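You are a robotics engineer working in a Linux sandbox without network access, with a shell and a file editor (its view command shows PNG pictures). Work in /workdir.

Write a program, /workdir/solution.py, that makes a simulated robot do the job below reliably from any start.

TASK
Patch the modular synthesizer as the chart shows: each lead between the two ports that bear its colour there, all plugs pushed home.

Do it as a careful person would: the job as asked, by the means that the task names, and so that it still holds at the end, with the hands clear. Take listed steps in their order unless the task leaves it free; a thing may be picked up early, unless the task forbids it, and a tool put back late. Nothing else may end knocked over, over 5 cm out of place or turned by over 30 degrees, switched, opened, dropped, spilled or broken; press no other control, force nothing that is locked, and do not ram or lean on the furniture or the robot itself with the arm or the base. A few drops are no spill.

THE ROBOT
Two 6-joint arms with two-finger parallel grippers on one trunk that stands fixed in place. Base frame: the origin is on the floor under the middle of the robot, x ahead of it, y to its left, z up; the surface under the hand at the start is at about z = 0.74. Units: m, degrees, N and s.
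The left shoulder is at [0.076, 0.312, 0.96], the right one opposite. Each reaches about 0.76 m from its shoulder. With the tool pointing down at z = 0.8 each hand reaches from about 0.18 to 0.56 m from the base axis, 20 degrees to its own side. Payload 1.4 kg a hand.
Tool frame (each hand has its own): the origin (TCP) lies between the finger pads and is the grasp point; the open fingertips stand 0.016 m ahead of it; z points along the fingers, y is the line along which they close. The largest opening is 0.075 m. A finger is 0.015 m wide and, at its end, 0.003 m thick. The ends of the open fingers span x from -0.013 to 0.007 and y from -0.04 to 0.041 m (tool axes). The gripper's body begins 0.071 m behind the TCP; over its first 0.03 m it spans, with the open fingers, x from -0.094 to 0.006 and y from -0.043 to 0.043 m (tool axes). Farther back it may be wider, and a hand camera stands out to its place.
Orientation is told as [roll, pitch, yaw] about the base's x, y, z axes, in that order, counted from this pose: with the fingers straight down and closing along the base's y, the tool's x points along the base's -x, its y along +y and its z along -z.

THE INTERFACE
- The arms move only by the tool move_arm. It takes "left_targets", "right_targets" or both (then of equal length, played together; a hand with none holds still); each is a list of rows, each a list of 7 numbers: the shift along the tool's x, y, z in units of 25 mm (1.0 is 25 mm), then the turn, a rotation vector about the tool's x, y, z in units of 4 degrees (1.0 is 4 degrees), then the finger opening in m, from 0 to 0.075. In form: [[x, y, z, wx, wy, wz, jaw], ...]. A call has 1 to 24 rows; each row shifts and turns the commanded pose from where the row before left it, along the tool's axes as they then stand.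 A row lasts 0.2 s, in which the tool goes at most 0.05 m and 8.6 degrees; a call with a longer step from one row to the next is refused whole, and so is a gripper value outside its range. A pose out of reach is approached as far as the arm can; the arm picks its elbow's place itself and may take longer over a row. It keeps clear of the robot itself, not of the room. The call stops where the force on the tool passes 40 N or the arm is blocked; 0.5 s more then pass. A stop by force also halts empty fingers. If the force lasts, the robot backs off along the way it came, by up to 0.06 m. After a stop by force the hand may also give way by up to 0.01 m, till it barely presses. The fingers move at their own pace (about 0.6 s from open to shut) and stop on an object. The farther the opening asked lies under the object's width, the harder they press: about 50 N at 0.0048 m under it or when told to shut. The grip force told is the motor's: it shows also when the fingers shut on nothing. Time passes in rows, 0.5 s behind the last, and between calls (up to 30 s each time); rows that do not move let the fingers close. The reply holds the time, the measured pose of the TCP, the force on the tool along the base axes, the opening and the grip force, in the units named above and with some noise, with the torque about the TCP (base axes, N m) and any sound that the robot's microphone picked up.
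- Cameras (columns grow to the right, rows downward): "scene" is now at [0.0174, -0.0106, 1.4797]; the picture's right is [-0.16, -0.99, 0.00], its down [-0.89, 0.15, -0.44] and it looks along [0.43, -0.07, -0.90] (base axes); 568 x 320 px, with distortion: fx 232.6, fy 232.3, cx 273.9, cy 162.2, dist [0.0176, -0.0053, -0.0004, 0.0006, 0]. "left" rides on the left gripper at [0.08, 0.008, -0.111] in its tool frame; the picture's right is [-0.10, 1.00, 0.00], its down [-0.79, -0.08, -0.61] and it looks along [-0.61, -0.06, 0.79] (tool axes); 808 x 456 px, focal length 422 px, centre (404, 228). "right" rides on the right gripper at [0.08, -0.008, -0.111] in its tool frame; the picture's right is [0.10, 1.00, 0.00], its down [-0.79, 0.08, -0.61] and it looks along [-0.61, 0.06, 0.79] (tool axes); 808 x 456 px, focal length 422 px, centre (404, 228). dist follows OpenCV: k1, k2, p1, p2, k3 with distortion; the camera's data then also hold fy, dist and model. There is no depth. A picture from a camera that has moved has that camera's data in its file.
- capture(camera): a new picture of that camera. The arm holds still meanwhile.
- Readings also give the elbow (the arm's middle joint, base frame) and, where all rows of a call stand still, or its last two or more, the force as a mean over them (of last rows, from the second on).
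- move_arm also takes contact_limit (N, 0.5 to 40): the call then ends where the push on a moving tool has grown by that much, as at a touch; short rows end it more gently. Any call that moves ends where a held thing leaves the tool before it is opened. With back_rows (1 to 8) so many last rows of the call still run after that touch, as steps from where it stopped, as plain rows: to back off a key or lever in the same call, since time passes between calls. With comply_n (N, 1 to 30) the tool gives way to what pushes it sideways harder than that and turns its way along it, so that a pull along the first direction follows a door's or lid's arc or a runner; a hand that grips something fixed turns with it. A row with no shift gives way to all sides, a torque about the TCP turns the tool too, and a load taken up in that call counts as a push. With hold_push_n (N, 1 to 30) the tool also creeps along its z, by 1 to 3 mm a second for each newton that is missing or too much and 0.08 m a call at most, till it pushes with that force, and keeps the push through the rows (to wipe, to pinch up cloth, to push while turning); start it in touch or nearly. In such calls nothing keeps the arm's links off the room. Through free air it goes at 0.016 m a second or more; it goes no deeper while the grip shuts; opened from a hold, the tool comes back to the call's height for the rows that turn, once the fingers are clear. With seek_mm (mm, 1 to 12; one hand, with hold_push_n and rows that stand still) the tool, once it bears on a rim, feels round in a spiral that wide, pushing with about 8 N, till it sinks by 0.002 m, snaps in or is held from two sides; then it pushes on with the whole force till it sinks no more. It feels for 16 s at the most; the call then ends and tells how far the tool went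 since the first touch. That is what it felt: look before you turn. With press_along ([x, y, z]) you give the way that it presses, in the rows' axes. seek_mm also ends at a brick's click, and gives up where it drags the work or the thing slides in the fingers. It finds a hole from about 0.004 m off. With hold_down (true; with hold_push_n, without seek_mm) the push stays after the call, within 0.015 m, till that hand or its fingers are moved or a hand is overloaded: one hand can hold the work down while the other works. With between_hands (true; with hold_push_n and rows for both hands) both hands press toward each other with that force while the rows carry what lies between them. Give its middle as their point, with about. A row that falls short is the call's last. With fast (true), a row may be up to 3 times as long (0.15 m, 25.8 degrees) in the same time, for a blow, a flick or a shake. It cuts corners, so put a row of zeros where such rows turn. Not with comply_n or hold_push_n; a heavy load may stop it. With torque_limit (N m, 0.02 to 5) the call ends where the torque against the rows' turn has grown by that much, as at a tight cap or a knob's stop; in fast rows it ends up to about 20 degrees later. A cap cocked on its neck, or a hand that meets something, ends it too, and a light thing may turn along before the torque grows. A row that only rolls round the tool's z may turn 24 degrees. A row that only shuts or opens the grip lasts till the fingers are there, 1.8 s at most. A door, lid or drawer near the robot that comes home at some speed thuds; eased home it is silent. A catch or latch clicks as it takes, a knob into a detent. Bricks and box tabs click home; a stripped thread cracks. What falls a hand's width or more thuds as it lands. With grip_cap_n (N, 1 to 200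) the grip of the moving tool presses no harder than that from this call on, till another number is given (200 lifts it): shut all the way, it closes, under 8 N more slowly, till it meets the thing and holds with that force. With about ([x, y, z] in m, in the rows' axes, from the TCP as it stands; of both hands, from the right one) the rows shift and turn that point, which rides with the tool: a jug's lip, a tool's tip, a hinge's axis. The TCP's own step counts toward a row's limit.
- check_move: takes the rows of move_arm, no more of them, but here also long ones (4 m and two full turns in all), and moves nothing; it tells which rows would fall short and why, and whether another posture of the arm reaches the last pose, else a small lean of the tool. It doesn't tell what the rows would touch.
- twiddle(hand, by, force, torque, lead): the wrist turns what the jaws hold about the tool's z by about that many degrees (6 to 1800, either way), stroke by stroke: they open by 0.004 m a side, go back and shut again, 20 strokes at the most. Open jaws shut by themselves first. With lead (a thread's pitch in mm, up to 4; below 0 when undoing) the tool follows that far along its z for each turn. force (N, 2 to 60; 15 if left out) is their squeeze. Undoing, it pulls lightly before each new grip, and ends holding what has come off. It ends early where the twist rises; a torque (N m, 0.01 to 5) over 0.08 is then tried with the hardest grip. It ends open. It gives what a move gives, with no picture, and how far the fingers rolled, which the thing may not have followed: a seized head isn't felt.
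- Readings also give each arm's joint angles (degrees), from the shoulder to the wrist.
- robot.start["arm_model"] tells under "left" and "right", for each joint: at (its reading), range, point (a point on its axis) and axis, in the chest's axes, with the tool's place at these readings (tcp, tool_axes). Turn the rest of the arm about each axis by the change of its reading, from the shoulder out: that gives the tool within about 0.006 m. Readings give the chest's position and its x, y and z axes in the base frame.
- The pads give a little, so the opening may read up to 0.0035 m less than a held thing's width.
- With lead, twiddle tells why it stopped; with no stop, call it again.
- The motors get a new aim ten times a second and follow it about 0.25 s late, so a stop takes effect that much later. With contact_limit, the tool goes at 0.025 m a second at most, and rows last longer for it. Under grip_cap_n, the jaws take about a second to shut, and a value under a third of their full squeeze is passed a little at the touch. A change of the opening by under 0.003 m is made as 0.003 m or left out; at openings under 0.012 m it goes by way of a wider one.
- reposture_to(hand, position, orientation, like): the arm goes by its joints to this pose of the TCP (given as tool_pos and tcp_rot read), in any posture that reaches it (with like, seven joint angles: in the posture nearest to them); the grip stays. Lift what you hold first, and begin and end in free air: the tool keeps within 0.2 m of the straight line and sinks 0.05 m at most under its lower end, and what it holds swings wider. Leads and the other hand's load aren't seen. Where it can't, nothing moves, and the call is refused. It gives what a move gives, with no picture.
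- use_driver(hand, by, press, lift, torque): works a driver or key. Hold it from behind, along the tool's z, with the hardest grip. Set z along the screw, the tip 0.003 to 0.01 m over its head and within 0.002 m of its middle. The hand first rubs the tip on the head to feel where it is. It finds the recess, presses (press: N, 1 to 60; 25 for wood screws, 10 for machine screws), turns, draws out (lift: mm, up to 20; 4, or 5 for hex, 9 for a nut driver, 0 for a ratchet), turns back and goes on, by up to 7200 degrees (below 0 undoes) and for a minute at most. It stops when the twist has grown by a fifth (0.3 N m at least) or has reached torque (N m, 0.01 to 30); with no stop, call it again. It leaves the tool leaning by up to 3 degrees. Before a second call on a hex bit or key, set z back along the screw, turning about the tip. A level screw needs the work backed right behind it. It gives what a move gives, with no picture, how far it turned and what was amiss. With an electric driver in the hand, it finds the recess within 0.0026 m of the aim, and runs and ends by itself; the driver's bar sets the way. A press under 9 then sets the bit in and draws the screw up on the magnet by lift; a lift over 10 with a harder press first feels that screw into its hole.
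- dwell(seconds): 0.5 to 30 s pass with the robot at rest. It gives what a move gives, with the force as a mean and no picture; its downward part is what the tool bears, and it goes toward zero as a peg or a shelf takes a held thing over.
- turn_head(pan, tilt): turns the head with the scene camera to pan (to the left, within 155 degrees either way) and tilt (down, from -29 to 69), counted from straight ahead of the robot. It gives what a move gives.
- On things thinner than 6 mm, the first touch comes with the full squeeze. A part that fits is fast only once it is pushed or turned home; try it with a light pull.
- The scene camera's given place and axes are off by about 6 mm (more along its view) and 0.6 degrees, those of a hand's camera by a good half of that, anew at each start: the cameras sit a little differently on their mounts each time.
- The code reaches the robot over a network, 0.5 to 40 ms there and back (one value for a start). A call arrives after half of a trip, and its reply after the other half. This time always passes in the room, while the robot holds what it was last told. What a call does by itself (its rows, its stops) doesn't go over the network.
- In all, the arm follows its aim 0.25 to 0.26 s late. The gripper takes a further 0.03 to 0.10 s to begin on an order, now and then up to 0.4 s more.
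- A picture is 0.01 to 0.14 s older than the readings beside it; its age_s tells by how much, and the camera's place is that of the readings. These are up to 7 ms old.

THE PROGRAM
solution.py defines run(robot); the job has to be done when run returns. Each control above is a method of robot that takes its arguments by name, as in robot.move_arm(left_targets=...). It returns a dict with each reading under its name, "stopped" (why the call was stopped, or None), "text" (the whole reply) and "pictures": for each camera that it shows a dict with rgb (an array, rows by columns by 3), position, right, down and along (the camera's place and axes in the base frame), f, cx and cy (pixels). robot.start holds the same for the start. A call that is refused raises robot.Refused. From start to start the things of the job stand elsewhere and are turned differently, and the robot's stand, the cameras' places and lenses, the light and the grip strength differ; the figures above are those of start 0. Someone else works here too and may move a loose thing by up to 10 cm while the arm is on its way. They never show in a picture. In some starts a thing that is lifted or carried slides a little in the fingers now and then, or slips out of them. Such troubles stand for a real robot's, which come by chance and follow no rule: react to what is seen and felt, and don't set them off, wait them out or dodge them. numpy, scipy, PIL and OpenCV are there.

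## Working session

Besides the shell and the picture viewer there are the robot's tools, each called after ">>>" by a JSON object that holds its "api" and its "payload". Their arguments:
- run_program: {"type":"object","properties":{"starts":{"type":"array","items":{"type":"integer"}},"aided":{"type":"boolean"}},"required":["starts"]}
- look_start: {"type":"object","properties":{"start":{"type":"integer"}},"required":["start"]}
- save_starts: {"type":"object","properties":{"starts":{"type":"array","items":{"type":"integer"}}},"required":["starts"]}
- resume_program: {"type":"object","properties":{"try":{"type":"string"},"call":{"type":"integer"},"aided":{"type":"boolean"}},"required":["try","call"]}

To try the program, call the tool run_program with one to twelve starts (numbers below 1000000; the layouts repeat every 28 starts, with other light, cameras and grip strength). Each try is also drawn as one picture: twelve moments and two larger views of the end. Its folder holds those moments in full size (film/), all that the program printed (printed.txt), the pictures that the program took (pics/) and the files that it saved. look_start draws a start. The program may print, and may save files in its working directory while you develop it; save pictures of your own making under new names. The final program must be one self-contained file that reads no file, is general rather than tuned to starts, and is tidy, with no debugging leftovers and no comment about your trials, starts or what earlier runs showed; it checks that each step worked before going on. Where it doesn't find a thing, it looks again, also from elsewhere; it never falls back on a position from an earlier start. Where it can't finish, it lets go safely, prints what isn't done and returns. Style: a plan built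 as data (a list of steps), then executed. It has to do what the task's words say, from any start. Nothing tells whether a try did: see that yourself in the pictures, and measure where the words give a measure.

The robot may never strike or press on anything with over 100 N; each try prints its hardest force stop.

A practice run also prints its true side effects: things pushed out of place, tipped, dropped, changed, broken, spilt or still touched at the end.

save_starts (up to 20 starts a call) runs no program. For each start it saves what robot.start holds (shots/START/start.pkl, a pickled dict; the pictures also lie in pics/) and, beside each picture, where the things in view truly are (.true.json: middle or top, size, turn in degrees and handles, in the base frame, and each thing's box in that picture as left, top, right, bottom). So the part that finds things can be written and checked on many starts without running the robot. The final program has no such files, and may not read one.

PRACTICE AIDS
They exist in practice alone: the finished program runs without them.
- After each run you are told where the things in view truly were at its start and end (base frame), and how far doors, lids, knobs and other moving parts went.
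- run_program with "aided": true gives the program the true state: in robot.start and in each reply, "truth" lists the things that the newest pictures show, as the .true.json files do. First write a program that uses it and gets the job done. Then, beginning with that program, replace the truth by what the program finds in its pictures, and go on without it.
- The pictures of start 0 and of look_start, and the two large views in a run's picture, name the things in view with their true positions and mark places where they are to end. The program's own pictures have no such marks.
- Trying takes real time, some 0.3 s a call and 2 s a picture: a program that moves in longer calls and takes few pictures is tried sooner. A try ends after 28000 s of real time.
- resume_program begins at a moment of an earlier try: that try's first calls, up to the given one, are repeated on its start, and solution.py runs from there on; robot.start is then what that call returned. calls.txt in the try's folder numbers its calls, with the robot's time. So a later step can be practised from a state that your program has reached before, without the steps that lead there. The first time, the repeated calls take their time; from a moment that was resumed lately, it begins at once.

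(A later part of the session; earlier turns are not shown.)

```bash
cd /workdir && cat src/c_arm.py src/d_plug.py
```

```text
# ---------------------------------------------------------------- the arms' true geometry

FINGER_TIP = np.array([0.006, 0.0013, 0.016])      # the corner that the camera sees, beyond half the opening
LINK_MASSES = (1.0, 1.0, 0.45, 0.4, 0.9)
SAG_PER_NM = np.radians([0, 0.05, 0.05, 0.3, 0.6, 0])


class Linkage:
    """One arm's joints. The true angles differ from the read ones by offsets and by sag."""

    def __init__(self, start, hand):
        model = start['arm_model'][hand]
        chest = frame(np.array(start['chest axes']).T, start['chest position'])
        self.used = [i for i, axis in enumerate(model['axis']) if np.linalg.norm(axis) > 0.5]
        self.rest = np.radians(model['at'])[self.used]
        self.limits = np.radians(model['range'])[self.used]
        self.pivots = apply(chest, np.array(model['point'])[self.used])
        self.axes = np.array([unit(chest[:3, :3] @ model['axis'][i]) for i in self.used])
        axes = Rotation.from_matrix(np.array(model['tool_axes']).T).as_matrix()
        self.tool = chest @ frame(axes, model['tcp'])
        self.camera = inverse(tool_pose(start, hand)) @ View(start['pictures'][hand]).told
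        self.offsets, self.mount, self.base = np.zeros((3, 6))

    def seat(self):
        """How the whole arm truly stands off its told place."""
        return frame(p=self.pivots[0]) @ nudge(self.base) @ frame(p=-self.pivots[0])

    def chain(self, q, seat=np.eye(4)):
        R, t, pivots, axes = seat[:3, :3], seat[:3, 3], [], []
        for pivot, axis, angle in zip(self.pivots, self.axes, q - self.rest):
            pivots.append(R @ pivot + t)
            axes.append(R @ axis)
            R = R @ turn(axis * angle)
            t = pivots[-1] - R @ pivot
        return frame(R, t) @ self.tool, np.array(pivots), np.array(axes)

    def sag(self, q):
        tool, pivots, axes = self.chain(q)
        centres = np.array([(pivots[1] + pivots[2]) / 2, (pivots[2] + pivots[3]) / 2, pivots[3], pivots[4],
                            apply(tool, (-0.04, 0, -0.1))])
        weights = np.outer(LINK_MASSES, -9.8 * UP)
        borne = np.array([2, 3, 3, 4, 6])[None] > np.arange(6)[:, None]
        moments = np.cross(centres[None] - pivots[:, None], weights[None]) * borne[..., None]
        return SAG_PER_NM * np.einsum('jmk,jk->j', moments, axes)

    def solve(self, pose, q):
        """Joint angles near q for a tool pose, whether or not they are in range; None if there are none."""
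        for _ in range(40):
            tool, pivots, axes = self.chain(q)
            error = np.r_[pose[:3, 3] - tool[:3, 3], 0.2 * rotvec(pose[:3, :3] @ tool[:3, :3].T)]
            if np.abs(error).max() < 2e-5:
                return q
            J = np.vstack([np.cross(axes, tool[:3, 3] - pivots).T, 0.2 * axes.T])
            step = np.linalg.solve(J.T @ J + 1e-6 * np.eye(6), J.T @ error)
            q = np.clip(q + step * min(1, 0.5 / np.abs(step).max()), self.limits[:, 0] - 0.5, self.limits[:, 1] + 0.5)
        return None

    def angles_for(self, true_pose, q):
        """The angles that are read when the tool truly has this pose."""
        pose = inverse(self.seat()) @ true_pose
        for seed in (q, *(np.r_[q[:5], roll] for roll in (0, -1.5, 1.5))):
            found = self.solve(pose, seed)
            if found is not None:
                return found - self.offsets - self.sag(found)
        return None

    def true_pose(self, q):
        return self.chain(q + self.offsets + self.sag(q), self.seat())[0]

    def camera_in_tool(self):
        return self.camera @ nudge(self.mount)

    def slack(self, q):
        """Degrees left to the nearest joint limit."""
        if q is None:
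            return -90.0
        return np.degrees(np.minimum(q - self.limits[:, 0], self.limits[:, 1] - q).min())


def find_finger_tips(views, camera, opening):
    """The pixels of both open fingertips, from pictures of one hand with different backgrounds."""
    lightest = np.max([v.rgb.max(2) / np.percentile(v.gray, 80) for v in views], 0).astype(np.float32)
    tips = []
    for side in (-1, 1):
        corner = (FINGER_TIP + (0, opening / 2, 0)) * (1, side, 1)
        expected = views[0].pixels(apply(inverse(camera), corner))
        grid = np.stack(np.meshgrid(np.arange(-32, 32, 0.25), np.arange(-30, 55, 0.25)), -1) + expected
        patch = sample(lightest, grid)
        dark = (patch < (np.percentile(patch[-60:], 15) + np.percentile(patch[:60], 30)) / 2).astype(np.uint8)
        _, labels = cv2.connectedComponents(dark)
        finger = labels == np.bincount(labels[-1], weights=dark[-1]).argmax()
        top = np.flatnonzero(finger.sum(1) >= 8)[0]
        cap = np.flatnonzero(finger[top + 10])
        if top < 4 or not 8 < len(cap) < 60:
            return None
        tips.append((corner, np.array([grid[0, cap, 0].mean(), grid[top, 0, 1]])))
    return tips


def twist_columns(points, pivots, axes):
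    """How points move per radian about each axis: shape (points, 3, axes)."""
    return np.cross(axes[None], points[:, None] - pivots[None]).transpose(0, 2, 1)


def motion_columns(points, pose):
    """How points move with a small shift and turn along the axes of a pose: shape (points, 3, 6)."""
    shifts = np.broadcast_to(pose[:3, :3], (len(points), 3, 3))
    return np.concatenate([shifts, twist_columns(points, np.tile(pose[:3, 3], (3, 1)), pose[:3, :3].T)], 2)


class Calibration:
    """Fits the arms' joint offsets, seats and camera mounts, and the panel's pose, to all sightings of the panel."""
    ARM_SPREAD = np.r_[np.radians([0.4, 0.4, 0.4, 3, 3, 3]), [0.003] * 3, np.radians([0.3] * 3),
                       [0.002] * 3, np.radians([0.6] * 3)]
    PANEL_SPREAD = np.r_[0.008, 0.008, 0.0005, np.radians([0.1, 0.1, 2])]

    def __init__(self, linkages):
        self.linkages = linkages
        self.sightings, self.tips = [], {hand: [] for hand in HANDS}
        self.rough, self.x = [], np.zeros(36)

    def place_panel(self, pose):
        """The panel stands at a new place, about here."""
        yaw = np.arctan2(pose[1, 0], pose[0, 0])
        self.rough.append(frame(turn(UP * yaw), (*pose[:2, 3], PANEL_Z)))
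        self.x = np.r_[self.x, np.zeros(6)]

    def panel(self, k=-1):
        return self.rough[k] @ nudge(self.x[36:].reshape(-1, 6)[k])

    def add(self, hand, q, in_camera, places):
        values, vectors = np.linalg.eigh(np.cov(places[:, :2].T))
        spokes = np.c_[(vectors * np.sqrt(2 * np.abs(values))).T, [0, 0]]
        points = places.mean(0) + np.vstack([spokes, -spokes])
        self.sightings.append((hand, q + self.linkages[hand].sag(q), len(self.rough) - 1,
                               points, apply(in_camera, points)))

    def equations(self):
        """Weighted linear equations (A, b) for a correction of all unknowns."""
        for hand, q, k, points, seen in self.sightings:
            link, first = self.linkages[hand], 18 * HANDS.index(hand)
            tool, pivots, axes = link.chain(q + link.offsets, link.seat())
            camera = tool @ link.camera_in_tool()
            seen, due = apply(camera, seen), apply(self.panel(k), points)
            A = np.zeros((len(points), 3, len(self.x)))
            A[..., first:first + 18] = np.concatenate([twist_columns(seen, pivots, axes), motion_columns(seen, camera),
                                                       motion_columns(seen, frame(p=link.pivots[0]))], 2)
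            A[..., 36 + 6 * k:42 + 6 * k] = -motion_columns(due, self.panel(k))
            scale = np.hypot(0.001, np.std(due - seen))
            yield A.reshape(-1, len(self.x)) / scale, (due - seen).ravel() / scale
        for hand, tips in self.tips.items():
            camera, first = self.linkages[hand].camera_in_tool(), 18 * HANDS.index(hand) + 6
            for corner, ray in tips:
                local = apply(inverse(camera), corner)
                across = np.c_[np.eye(2), -ray] / 0.0002
                A = np.zeros((2, len(self.x)))
                A[:, first:first + 6] = across @ motion_columns(local[None], frame())[0]
                yield A, across @ local

    def fit(self, rounds=3):
        weights = 1 / np.r_[self.ARM_SPREAD, self.ARM_SPREAD, np.tile(self.PANEL_SPREAD, len(self.rough))]
        for _ in range(rounds):
            As, bs = zip((np.diag(weights), -self.x * weights), *self.equations())
            A = np.vstack(As)
            self.x = self.x + np.linalg.solve(A.T @ A, A.T @ np.concatenate(bs))
            for hand, own in zip(HANDS, self.x[:36].reshape(2, 3, 6)):
                link = self.linkages[hand]
                link.offsets, link.mount, link.base = own


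# ---------------------------------------------------------------- plugs in pictures
# A plug is a pair (nose, way): the middle of the barrel's front face and the unit vector toward the pin's tip.

PIN, BARREL, BOOT, RADIUS = 0.014, 0.024, 0.012, 0.0055
SIGHT_STEPS = np.linspace(0.0, 0.9, 40) ** 2

# Hues are (log red/green, log green/blue) beside neutral grey.
LEAD_HUES = {'red': (0.80, 0.07), 'orange': (0.50, 0.66), 'yellow': (0.17, 1.02), 'green': (-0.45, 0.44),
             'blue': (-0.29, -0.35), 'purple': (0.27, -0.46), 'white': (0.03, 0.05)}
OTHER_HUES = {'grey': (0.0, 0.0), 'wood': (0.21, 0.38), 'shaded wood': (0.27, 0.48), 'cheek': (0.38, 0.22),
              'oscillator': (0.10, 0.47), 'filter': (-0.11, -0.05), 'envelope': (-0.07, 0.17),
              'amplifier': (0.16, 0.10), 'cloth': (-0.55, 0.05)}


def hues(rgb):
    logs = np.log(np.asarray(rgb, np.float32) + 4)
    return logs[..., :2] - logs[..., 1:]


def likeness(view, colour):
    """How much each pixel looks like a lead of this colour, from 0 to 1."""
    if colour not in view.maps:
        rgb = cv2.GaussianBlur(view.rgb.astype(np.float32), (0, 0), 0.7)
        hue, light = hues(rgb) - view.cast, rgb.max(2) / view.white
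        known = {**LEAD_HUES, **OTHER_HUES}
        own = known.pop(colour)
        if colour == 'white':
            del known['grey']

        def distance(h):
            return np.hypot(hue[..., 0] - np.float32(h[0]), hue[..., 1] - np.float32(h[1]))

        near, rival = distance(own), np.min([distance(h) for h in known.values()], 0)
        like = np.clip(0.5 + 1.5 * (rival - near) / (rival + near + 0.03), 0, 1)
        low, high = (0.70, 0.85) if colour == 'white' else (0.12, 0.22)
        view.maps[colour] = (like * np.clip((light - low) / (high - low), 0, 1)).astype(np.float32)
    return view.maps[colour]


def colour_cast(view, panel):
    """The camera's colour cast, from the tints of the panel's modules."""
    offs = []
    for k, name in ((2, 'filter'), (3, 'envelope'), (4, 'amplifier')):
        spots = [(x, (4 - 2 * k) * PORT_PITCH + y, 0) for x in (0.011, 0.014, 0.05, 0.054) for y in (-0.025, -0.004, 0.004, 0.025)]
        offs.append(np.median(hues(sample(view.rgb, view.project(apply(panel, spots)))), 0) - OTHER_HUES[name])
    return np.median(offs, 0).astype(np.float32)


def radius_at(s):
    """The plug's radius, s metres ahead of its nose."""
    return np.interp(s, [-BARREL - BOOT, -BARREL - 1e-5, -BARREL], [0.0028, 0.004, RADIUS])


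PROBES = np.array([(s, k * radius_at(s), 1.0) for s in np.arange(-0.034, -0.001, 0.0035) for k in (-0.65, 0, 0.65)]
                  + [(s, k * (radius_at(s) + 0.002), -1.3) for s in np.arange(-0.0355, 0, 0.0035) for k in (-1, 1)]
                  + [(s, k * 0.004, -2.0) for s in (0.0035, 0.007) for k in (-1, 0, 1)])


def plug_scores(view, colour, noses, ways, hidden=None):
    """How well plugs at these poses agree with the picture, from -1 to 1."""
    across = np.cross(ways, noses - view.pose[:3, 3])
    across /= np.linalg.norm(across, axis=-1, keepdims=True)
    points = noses[:, None] + PROBES[:, :1] * ways[:, None] + PROBES[:, 1:2] * across[:, None]
    uv = view.project(points)
    seen = view.inside(uv) if hidden is None else view.inside(uv) & ~hidden(view, points)
    like = sample(likeness(view, colour), uv)
    inner, outer = seen * np.maximum(PROBES[:, 2], 0), seen * np.maximum(-PROBES[:, 2], 0)
    return (like * inner).sum(1) / (inner.sum(1) + 2) - (like * outer).sum(1) / (outer.sum(1) + 1)


def outline(eye, nose, way):
    """Points of the plug's outline as seen from eye, their outward directions, and their places along the plug."""
    across = unit(np.cross(way, nose - eye))
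    toward = np.cross(way, across)
    toward *= -np.sign(toward @ (nose - eye))
    ahead = np.sign(way @ (nose - eye)) * toward
    s = np.repeat(np.r_[np.arange(-0.0015, -0.023, -0.002), np.arange(-0.027, -0.0355, -0.002)], 2)
    sides = np.tile([1, -1], len(s) // 2)[:, None] * across
    rim = np.array([np.cos(a) * ahead + np.sin(a) * across for a in np.radians([-54, -45, -36, -27, 27, 36, 45, 54])])
    offsets = np.vstack([sides * radius_at(s)[:, None], rim * RADIUS])
    return offsets, np.vstack([sides, np.tile(way, (len(rim), 1))]), np.r_[s, np.zeros(len(rim))]


def find_edges(view, colour, nose, way, reach, hidden):
    """Edges of the plug's colour near its expected outline: (offsets, places along, pixels, normals)."""
    offsets, outward, s = outline(view.pose[:3, 3], nose, way)
    points = nose + s[:, None] * way + offsets
    uv = view.project(points)
    normals = view.project(points + 0.001 * outward) - uv
    normals /= np.linalg.norm(normals, axis=1, keepdims=True)
    scale = view.f[0] / np.linalg.norm(nose - view.pose[:3, 3])
    span = int(2 * max(2.5, reach * scale)) + 5
    steps = np.arange(-span, span + 1) * 0.5
    line = uv[:, None] + steps[:, None] * normals[:, None]
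    like = sample(likeness(view, colour), line)
    rgb = sample(view.rgb, line).astype(np.float32)
    change = np.linalg.norm(rgb[:, 6:-2] - rgb[:, 2:-6], axis=2)
    drop = like[:, :-8] - like[:, 8:]
    merit = np.maximum(drop, 0) * np.sqrt(change) * np.exp(-0.5 * (steps[4:-4] / (0.6 * span)) ** 2)
    rows, best = np.arange(len(uv)), merit.argmax(1)
    window = np.clip(best[:, None] + np.arange(-2, 3), 0, merit.shape[1] - 1)
    weights = (merit[rows[:, None], window] + 1e-6) ** 2
    found = (steps[4:-4][window] * weights).sum(1) / weights.sum(1)
    good = (drop[rows, best] > 0.35) & view.inside(uv, 4)
    if hidden is not None:
        good &= ~hidden(view, points)
    return offsets[good], s[good], (uv + found[:, None] * normals)[good], normals[good]


def fit_plug(views, colour, plug, doubts, hidden=None):
    """Refines a plug by its edges in the views. doubts(nose, way) gives what is known beforehand, in sigmas.
    Returns the plug and, for each view, the number of edge points that bear it out."""
    nose, way = plug
    for reach in (0.003, 0.002, 0.001, 0.001):
        edges = [find_edges(view, colour, nose, way, reach, hidden) for view in views]
        tilts = np.linalg.svd(way[None])[2][1:]

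        def moved(x):
            new_way = unit(way + x[3:] @ tilts)
            return nose + x[:3] + (new_way - way) * BARREL / 2, new_way

        def edge_misses(x):
            n, w = moved(x)
            return [((view.project(n + s[:, None] * w + offsets) - uv) * normals).sum(1)
                    for view, (offsets, s, uv, normals) in zip(views, edges)]

        def misses(x):
            pixels = np.concatenate(edge_misses(x)) / 0.7
            robust = np.sign(pixels) * np.sqrt(np.log1p(pixels ** 2))
            return np.r_[robust * (0.5 if reach < 0.002 else 1.0), doubts(*moved(x)), x[:3] / 0.02, x[3:] / 0.5]

        x = least_squares(misses, np.zeros(5), x_scale=[0.001] * 3 + [0.05] * 2, max_nfev=12).x
        support = [int((np.abs(m) < 1.2).sum()) for m in edge_misses(x)]
        nose, way = moved(x)
    return (nose, way), support


def lying_at(z, spread):
    return lambda nose, way: [(nose[2] - z) / spread, way[2] / 0.04]


def hanging(nose, way):
    return way[:2] / 0.12


def spot_plugs(view, colour, level, slopes=(0,)):
    """Likely plugs of a colour, taken to lie at the height level(point): a list of (score, plug), best first."""
    thickness = cv2.distanceTransform((likeness(view, colour) > 0.5).astype(np.uint8), cv2.DIST_L2, 5)
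    headings, tilts, shifts = (a.ravel() for a in np.meshgrid(np.radians(np.arange(0, 360, 7.5)), np.radians(slopes),
                                                              np.arange(0.004, 0.0221, 0.002)))
    ways = np.c_[np.cos(headings) * np.cos(tilts), np.sin(headings) * np.cos(tilts), np.sin(tilts)]
    found = []
    for _ in range(40):
        _, depth, _, uv = cv2.minMaxLoc(thickness)
        if depth < 2.5:
            break
        point = view.on_level(uv, level(view.on_level(uv, PANEL_Z)))
        local = apply(inverse(view.pose), point)
        expected = view.f[0] * RADIUS / max(local[2], 0.05)
        cv2.circle(thickness, uv, int(max(depth * 1.5, 3)), 0, -1)
        if local[2] < 0.05 or not 0.5 < depth / expected < 1.7:
            continue
        noses = point + shifts[:, None] * ways
        scores = plug_scores(view, colour, noses, ways)
        best = scores.argmax()
        if scores[best] > 0.45:
            found.append((scores[best], (noses[best], ways[best])))
    distinct = []
    for score, plug in sorted(found, key=lambda item: -item[0]):
        if all(np.linalg.norm(middle(plug) - middle(other)) > 0.012 for _, other in distinct):
            distinct.append((score, plug))
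    return distinct


def middle(plug):
    return plug[0] - plug[1] * BARREL / 2


def tip_of(plug):
    return plug[0] + plug[1] * PIN


def carried(T, plug):
    return apply(T, plug[0]), T[:3, :3] @ plug[1]


def behind_fingers(tool, opening):
    """A test of which points a hand's fingers hide from a camera."""
    def hidden(view, points):
        eye, local = apply(inverse(tool), view.pose[:3, 3]), apply(inverse(tool), points)
        x, y, z = np.moveaxis(local[..., None, :] + SIGHT_STEPS[:, None] * (eye - local)[..., None, :], -1, 0)
        back, out = 0.017 - z, np.abs(y) - opening / 2
        fingers = (back > 0) & (x < 0.008) & (x > -0.008 - 0.55 * back) & (out > -0.001) & (out < 0.005 + 0.33 * back)
        return (fingers & (back < 0.09) | (back > 0.08) & (back < 0.2) & (x < 0.012) & (x > -0.095) & (out < 0.045)).any(-1)
    return hidden


def find_hanging(views, colour, around):
    """The best place for an upright plug near a point: (score, plug)."""
    eye = views[0].pose[:3, 3]
    across = unit(np.cross(around - eye, UP))
    a, b = (g.ravel() for g in np.meshgrid(np.arange(-0.08, 0.08, 0.002), np.arange(-0.06, 0.07, 0.002)))
    noses = around + a[:, None] * across + b[:, None] * UP
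    scores = plug_scores(views[0], colour, noses, np.tile(-UP, (len(noses), 1)))
    best = (-1, None)
    for _ in range(6):
        k = scores.argmax()
        line = noses[k] + np.arange(-0.08, 0.08, 0.0015)[:, None] * unit(noses[k] - eye)
        total = np.mean([plug_scores(view, colour, line, np.tile(-UP, (len(line), 1))) for view in views], 0)
        best = max(best, (total.max(), line[total.argmax()]), key=lambda item: item[0])
        scores[np.linalg.norm(noses - noses[k], axis=1) < 0.008] = -1
    return best[0], (best[1], -UP)


# ---------------------------------------------------------------- plugs in the fingers
# A hold is a plug in the tool frame. Its slant is the angle from the fingers' direction toward the hand's camera.

PAD = np.array([-0.002, 0.0, 0.012])        # the middle of the pads' contact with a plug


def hold_at(slant, ahead=0.0135, pad=PAD):
    way = np.array([np.sin(np.radians(slant)), 0, np.cos(np.radians(slant))])
    return pad + way * ahead, way


def slant_of(hold):
    return np.degrees(np.arctan2(hold[1][0], hold[1][2]))


def swivelled(hold, slant):
    """The hold after the plug has turned between the pads to this slant."""
    centre = hold[0] + hold[1] * ((PAD - hold[0]) @ hold[1])
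    return hold_at(slant, np.linalg.norm(hold[0] - centre), centre)


def gripping(plug, hold, heading):
    """The tool pose that has the plug in this hold, with the fingers pointing as nearly along heading as can be."""
    def axes(way, toward):
        side = unit(np.cross(way, toward))
        return np.c_[way, side, np.cross(way, side)]

    R = axes(plug[1], heading) @ axes(hold[1], (-hold[1][2], 0, hold[1][0])).T
    return frame(R, plug[0] - R @ hold[0])
```

```bash
cd /workdir && cat src/e_chart.py src/f_rig.py
```

```text
# ---------------------------------------------------------------- the chart
# Chart frame: like the panel's, of which the chart's diagram is an enlargement; the card leans back.

CHART_SCALE, CHART_LEAN, CHART_FOOT = 1.25, np.radians(60), 0.146
CARD = np.array([(-0.135, -0.205, -0.03), (0.162, 0.205, 0.0)])
DOT_HUES = {'red': (1.05, 0.05), 'orange': (0.58, 0.72), 'yellow': (0.16, 1.05), 'green': (-0.58, 0.42),
            'blue': (-0.55, -0.52), 'purple': (0.30, -0.55)}


def chart_pose(x, y, yaw):
    axes = turn(UP * yaw) @ turn((0, -CHART_LEAN, 0))
    return frame(axes, np.array([x, y, TABLE_Z]) + axes[:, 0] * CHART_FOOT)


def chart_sketch(points):
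    """The rough look of the chart's diagram, whatever its leads are."""
    x, y = points[..., 0] / CHART_SCALE, points[..., 1] / CHART_SCALE
    rgb = np.empty(x.shape + (3,), np.float32)
    rgb[:] = (220, 212, 190)
    inset = np.minimum(0.065 - abs(x - 0.040), 5 * PORT_PITCH - abs(y))
    rgb[inset > 0] = MODULE_TINTS[np.clip((2.5 - y / (2 * PORT_PITCH)).astype(int), 0, 4)][inset > 0]
    rgb[abs(inset) < 0.0012] = 60
    return rgb


def find_chart(view):
    """The best match of the chart's sketch in a picture: (score, chart pose)."""
    sheet, stamp = Sheet(-0.11, 0.22, -0.42, 0.42, 0.003), Sheet(-0.039, 0.141, -0.201, 0.201, 0.003)
    sketch = cv2.GaussianBlur(opponent(chart_sketch(stamp.points)), (0, 0), 1.0) * np.float32([0.5, 1, 1])
    colours = opponent(cv2.GaussianBlur(view.rgb, (0, 0), 1.5)) * np.float32([0.5, 1, 1])

    def match(x, yaw):
        pose = chart_pose(x, 0, yaw)
        look = sheet.draw(view, colours, inverse(view.pose) @ pose)[0]
        _, score, _, (col, row) = cv2.minMaxLoc(cv2.matchTemplate(look, sketch, cv2.TM_CCOEFF_NORMED))
        return score, x, yaw, pose @ frame(p=(*(sheet.place((row, col)) - stamp.origin), 0))

    best = (-1.0, 0.54, 0.0, None)
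    for spans in ((0.12, 0.45), (0.04, 0.15), (0.012, 0.05)):
        best = max((match(best[1] + a * spans[0], best[2] + b * spans[1])
                    for a in np.linspace(-1, 1, 5) for b in np.linspace(-1, 1, 5)), key=lambda m: m[0])
    return best[0], best[3]


def stood_on_table(chart, eye):
    """The chart moved along the line of sight till its foot is on the table."""
    sight = chart[:3, 3] - eye
    return frame(p=sight * (chart_pose(0, 0, 0)[2, 3] - chart[2, 3]) / min(sight[2], -0.1)) @ chart


def read_dots(view, chart):
    """The chart's leads as {colour: two ports}, or None unless each colour marks just two."""
    sheet = Sheet(-0.03, 0.075, -0.2, 0.2, 0.001)
    rgb, seen = sheet.draw(view, view.rgb, inverse(view.pose) @ chart)
    look = opponent(rgb)
    disc = cv2.getStructuringElement(cv2.MORPH_ELLIPSE, (11, 11)).astype(np.float32)
    rim = cv2.getStructuringElement(cv2.MORPH_ELLIPSE, (21, 21)).astype(np.float32)
    rim -= np.pad(cv2.getStructuringElement(cv2.MORPH_ELLIPSE, (17, 17)), 2)
    standing_out = np.linalg.norm(cv2.filter2D(look, -1, disc / disc.sum()) - cv2.filter2D(look, -1, rim / rim.sum()), axis=2)
    cells = np.array([sheet.index(place * CHART_SCALE) for place in PORTS.values()])
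    shifts = np.array([(a, b) for a in range(-8, 9) for b in range(-8, 9)])
    fits = np.sqrt(standing_out[tuple(np.moveaxis(cells[None] + shifts[:, None], -1, 0))]).sum(1)
    leads = {}
    for port, (row, col) in zip(PORTS, cells + shifts[fits.argmax()]):
        if not seen[row, col]:
            return None
        dot = np.median(rgb[row - 5:row + 6, col - 5:col + 6][disc > 0], 0)
        ground = np.percentile(rgb[row - 12:row + 13, col - 12:col + 13].max(2), 70)
        hue = hues(dot) - view.cast
        colour = min(DOT_HUES, key=lambda name: np.linalg.norm(hue - DOT_HUES[name]))
        if np.linalg.norm(hue) < 0.3:
            colour = 'white' if dot.max() > 0.6 * ground else None
        LOG('   dot', port, colour, np.round(hue, 2), round(dot.max() / ground, 2))
        if colour:
            leads.setdefault(colour, []).append(port)
    if leads and all(len(ports) == 2 for ports in leads.values()):
        return {colour: tuple(sorted(leads[colour], key=lambda port: port[::-1])) for colour in LEAD_HUES if colour in leads}
    return None


# ---------------------------------------------------------------- moving and looking

OPEN = 0.075
# Balls (x, y, z, radius) that cover a hand behind its fingertips, in its tool frame.
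HAND_BALLS = np.array([(-0.008, 0, -0.018, 0.020), (-0.022, 0, -0.048, 0.034), (-0.044, 0, -0.088, 0.056),
                       (-0.044, 0, -0.135, 0.045), (-0.055, 0, -0.185, 0.050), (0.086, 0, -0.120, 0.032),
                       (0.030, 0, -0.135, 0.022)])
BALL_RADII = np.r_[HAND_BALLS[:, 3], [0.048] * 8]
BASE_PLATE = np.array([(-0.3, -0.5, 0.78), (0.155, 0.5, 0.86)])
HEAD_POST = np.array([(-0.1, -0.04, 0.78), (0.06, 0.04, 1.5)])
CASE = np.array([(-0.030, -0.165, -0.048), (0.109, 0.165, 0.0)])
PATCH_FIELD = np.array([(-0.006, -0.143, 0.0), (0.082, 0.143, 0.036)])


class Trouble(Exception):
    """A step did not work."""


def lifted(pose, height):
    return frame(p=UP * height) @ pose


def compass(degrees):
    return np.array([np.cos(np.radians(degrees)), np.sin(np.radians(degrees)), 0])


def box_distance(box, points):
    beyond = np.maximum(box[0] - points, points - box[1])
    return np.linalg.norm(np.maximum(beyond, 0), axis=-1) + np.minimum(beyond.max(-1), 0)


def balls(tool, pivots):
    """The centres of the balls that cover a hand and its arm."""
    return np.vstack([apply(tool, HAND_BALLS[:, :3]), np.linspace(pivots[3], pivots[2], 5),
                      np.linspace(pivots[2], pivots[1], 4)[1:]])


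class Hand:
    """One arm, moved and read in true poses."""

    def __init__(self, rig, name):
        self.rig, self.name = rig, name
        self.side = 1 if name == 'left' else -1
        self.link = Linkage(rig.robot.start, name)
        self.commanded = self.told
        self.jaw = min(self.width, OPEN)
        self.held = None            # the plug in the fingers, in the tool frame
        self.cast = np.array([0.03, 0.08], np.float32)

    @property
    def other(self):
        return self.rig.hands[self.name == 'left']

    @property
    def told(self):
        return tool_pose(self.rig.reply, self.name)

    @property
    def q(self):
        rounded = np.radians(self.rig.reply[self.name + '_joint angles'])[self.link.used]
        q = self.link.solve(self.told, rounded)
        return rounded if q is None else q

    @property
    def pose(self):
        return self.link.true_pose(self.q)

    @property
    def width(self):
        return self.rig.reply[self.name + '_gripper_width']

    def angles(self, pose, spare=1.0):
        """The joint angles for a pose, or None if they come within spare degrees of a limit."""
        q = self.link.angles_for(pose, self.q)
        return q if self.link.slack(q) >= spare else None

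    def rows(self, poses):
        """The rows of move_arm that lead the commanded pose through these poses, as they are read."""
        steps = [inverse(a) @ b for a, b in zip([self.commanded] + poses, poses)]
        return [[float(v) for v in (*step[:3, 3] / 0.025, *np.degrees(rotvec(step[:3, :3])) / 4, self.jaw)]
                for step in steps]

    def send(self, rows, **options):
        return self.rig.call('move_arm', **{self.name + '_targets': rows}, **options)

    def resync(self):
        self.commanded = self.told

    def go(self, *poses, **options):
        return self.rig.move({self: poses}, **options)

    def shift(self, by, step=0.01, **options):
        """Shifts the commanded pose in a straight line. Tells whether it got there without a stop."""
        n = int(np.linalg.norm(by) / step) + 1
        return self.rig.play({self: [frame(p=np.asarray(by) * (k + 1) / n) @ self.commanded for k in range(n)]}, **options)

    def settle(self, pose, within=0.0007, tries=4):
        """Works the rest of the error out against the joints' friction."""
        for _ in range(tries):
            error = pose[:3, 3] - self.pose[:3, 3]
            LOG('   settle', np.round(error * 1000, 1), round(gap(pose, self.pose)[1], 1))
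            if np.linalg.norm(error) < within:
                break
            self.shift(error)

    def grip(self, jaw, **options):
        self.jaw = jaw
        self.send([[0, 0, 0, 0, 0, 0, jaw]], **options)

    def look(self):
        view = self.rig.picture(self.name)
        view.pose, view.cast = self.pose @ self.link.camera_in_tool(), self.cast
        return view

    def aimed_at(self, point, distance, bearing, dip):
        """The tool pose whose camera sees the point, from a bearing and down by dip (degrees), clear of the fingers."""
        axes = tool_axes(0, dip - 64, bearing)
        return frame(axes, point - axes @ (self.link.camera[:3, 3] + distance * np.array([-0.44, 0, 0.90])))


class Rig:
    """The robot, with what it has learnt about itself and about the room."""

    def __init__(self, robot):
        self.robot, self.reply = robot, robot.start
        self.hands = [Hand(self, name) for name in HANDS]
        self.calibration = Calibration({hand.name: hand.link for hand in self.hands})
        self.panel = Panel()
        self.chart = chart_pose(0.50, 0.0, 0.0)

    def call(self, control, **arguments):
        self.reply = getattr(self.robot, control)(**arguments)
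        return self.reply

    def picture(self, camera):
        return View(self.robot.capture(camera=camera)['pictures'][camera])

    def clearance(self, angles):
        """The least room (m) round the arms that have these joint angles; an arm left out stays where it is."""
        true, told = {}, {}
        for hand in self.hands:
            link, q = hand.link, angles[hand] if hand in angles else hand.q
            true[hand], told[hand] = balls(*link.chain(q + link.offsets, link.seat())[:2]), balls(*link.chain(q)[:2])
        rooms = [(np.linalg.norm(a[:, None] - b[None], axis=2) - BALL_RADII[:, None] - BALL_RADII).min()
                 for a, b in (true.values(), told.values())]
        for hand in angles:
            centres = true[hand]
            distances = [centres[:, 2] - TABLE_Z, box_distance(CARD, apply(inverse(self.chart), centres)) - 0.01]
            distances += [box_distance(box, c) for box in (BASE_PLATE, HEAD_POST) for c in (centres, told[hand])]
            if self.calibration.rough:
                local = apply(inverse(self.calibration.panel()), centres)
                distances += [box_distance(CASE, local), box_distance(PATCH_FIELD, local) + (np.arange(len(local)) < 2)]
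            margins = np.min(distances, 0) - BALL_RADII
            rooms.append(margins[:-2].min())
        return min(rooms)

    def choose(self, options, room=0.008, spare=6.0):
        """The first of the options {hand: pose} that is in reach and clear, else the clearest."""
        best = (-0.004, None)
        for option in options:
            angles = {hand: hand.angles(pose, spare) for hand, pose in option.items()}
            if all(q is not None for q in angles.values()):
                clearance = self.clearance(angles)
                if clearance >= room:
                    return option
                if clearance > best[0]:
                    best = (clearance, option)
        if best[1] is None:
            raise Trouble('no pose in reach is clear')
        return best[1]

    def play(self, paths, **options):
        """Leads the commanded poses along paths {hand: poses}. Tells whether they got through without a stop."""
        for first in range(0, max(map(len, paths.values())), 24):
            parts = {hand: poses[first:first + 24] for hand, poses in paths.items()}
            reply = self.call('move_arm', **{hand.name + '_targets': hand.rows(part) for hand, part in parts.items()},
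                              **options)
            for hand, part in parts.items():
                hand.commanded = hand.told if reply['stopped'] else part[-1]
            if reply['stopped']:
                self.check_holds()
                return False
        self.check_holds()
        return True

    def check_holds(self):
        lost = [hand for hand in self.hands if hand.held is not None and hand.width < 0.006]
        for hand in lost:
            hand.held = None
        if lost:
            raise Trouble('a plug has slipped out')

    def joint_paths(self, goals):
        """Closely spaced joint angles {hand: angles} from the commanded poses through goals {hand: poses}."""
        paths = {}
        for hand, poses in goals.items():
            start = hand.link.solve(hand.commanded, hand.q)
            stops = [hand.q if start is None else start] + [hand.angles(pose) for pose in poses]
            if any(q is None for q in stops):
                return None
            paths[hand] = np.vstack([stops[:1]] + [np.linspace(a, b, 13)[1:] for a, b in zip(stops, stops[1:])])
        return paths

    def move(self, goals, step=0.035, spin=7.5, **options):
        """Moves the hands through goals {hand: poses}, by their joints. Only a call with options may stop early."""
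        paths = self.joint_paths(goals)
        if paths is None:
            raise Trouble('a pose is out of reach')
        tools = [[hand.link.chain(q)[0] for q in path] for hand, path in paths.items()]
        costs = np.max([[np.max(np.divide(gap(a, b), (step, spin))) for a, b in zip(t, t[1:])] for t in tools], 0)
        along = np.r_[0, np.cumsum(costs + 1e-9)]
        marks = np.linspace(0, along[-1], int(along[-1]) + 2)[1:]
        done = self.play({hand: [hand.link.chain(q)[0] for q in interp1d(along, path, axis=0)(marks)]
                          for hand, path in paths.items()}, **options)
        if options:
            return done
        misses = np.array([gap(hand.commanded, hand.told) for hand in goals])
        LOG('   arrived', np.round(misses * [1000, 1], 1).tolist())
        for hand, (distance, angle) in zip(goals, misses):
            if distance > 0.007 or angle > 2.5:
                hand.resync()
        if not done or (misses > (0.025, 10)).any():
            raise Trouble('a move was stopped or fell short')
        return True

    def travel(self, goals, **pace):
        """Moves the hands to goals {hand: pose} by the lowest way that is clear."""
        best, starts = (-np.inf, None), {hand: hand.pose for hand in goals}
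        rest = {hand: hand.q for hand in self.hands if hand not in goals}
        for up, down in ((0, 0), (0.06, 0), (0, 0.06), (0.06, 0.06), (0.12, 0.06), (0.06, 0.12), (0.12, 0.12), (0.2, 0.2)):
            route = {hand: [lifted(starts[hand], up)] * bool(up) + [lifted(goal, down)] * bool(down) + [goal]
                     for hand, goal in goals.items()}
            paths = self.joint_paths(route)
            if paths is None:
                continue
            rooms = [self.clearance({**rest, **dict(zip(paths, qs))}) for qs in list(zip(*paths.values()))[::2]]
            room = min(rooms) - min(rooms[0], rooms[-1], 0.02)
            best = max(best, (room, route), key=lambda item: item[0])
            if room > -0.002:
                break
        LOG('   travel', round(best[0], 3), best[1] and [len(r) for r in best[1].values()])
        if best[0] < -0.03:
            raise Trouble('there is no clear way')
        self.move(best[1], **pace)

    def sight_panel(self, hand, view, guess=None):
        """Finds the panel in a hand's picture and learns from it. Gives the panel's pose as that hand has to take
        it, and sets the picture's pose by the panel; or gives None."""
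        guess = self.calibration.panel() if guess is None else guess
        found = self.panel.locate(view, inverse(view.pose) @ guess, (0.014, 0.006, 0.003))
        if found is None:
            LOG('   panel', hand.name, 'not found')
            return None
        in_camera, places, _ = found
        if not self.panel.learnt:
            self.panel.learn(view, in_camera)
        self.calibration.add(hand.name, hand.q, in_camera, places)
        self.calibration.fit()
        view.pose = self.calibration.panel() @ inverse(in_camera)
        LOG('   panel', hand.name, len(places), np.round(gap(view.pose @ inverse(hand.link.camera_in_tool()), hand.pose) * np.array([1000, 1]), 1))
        return hand.pose @ hand.link.camera_in_tool() @ in_camera
```

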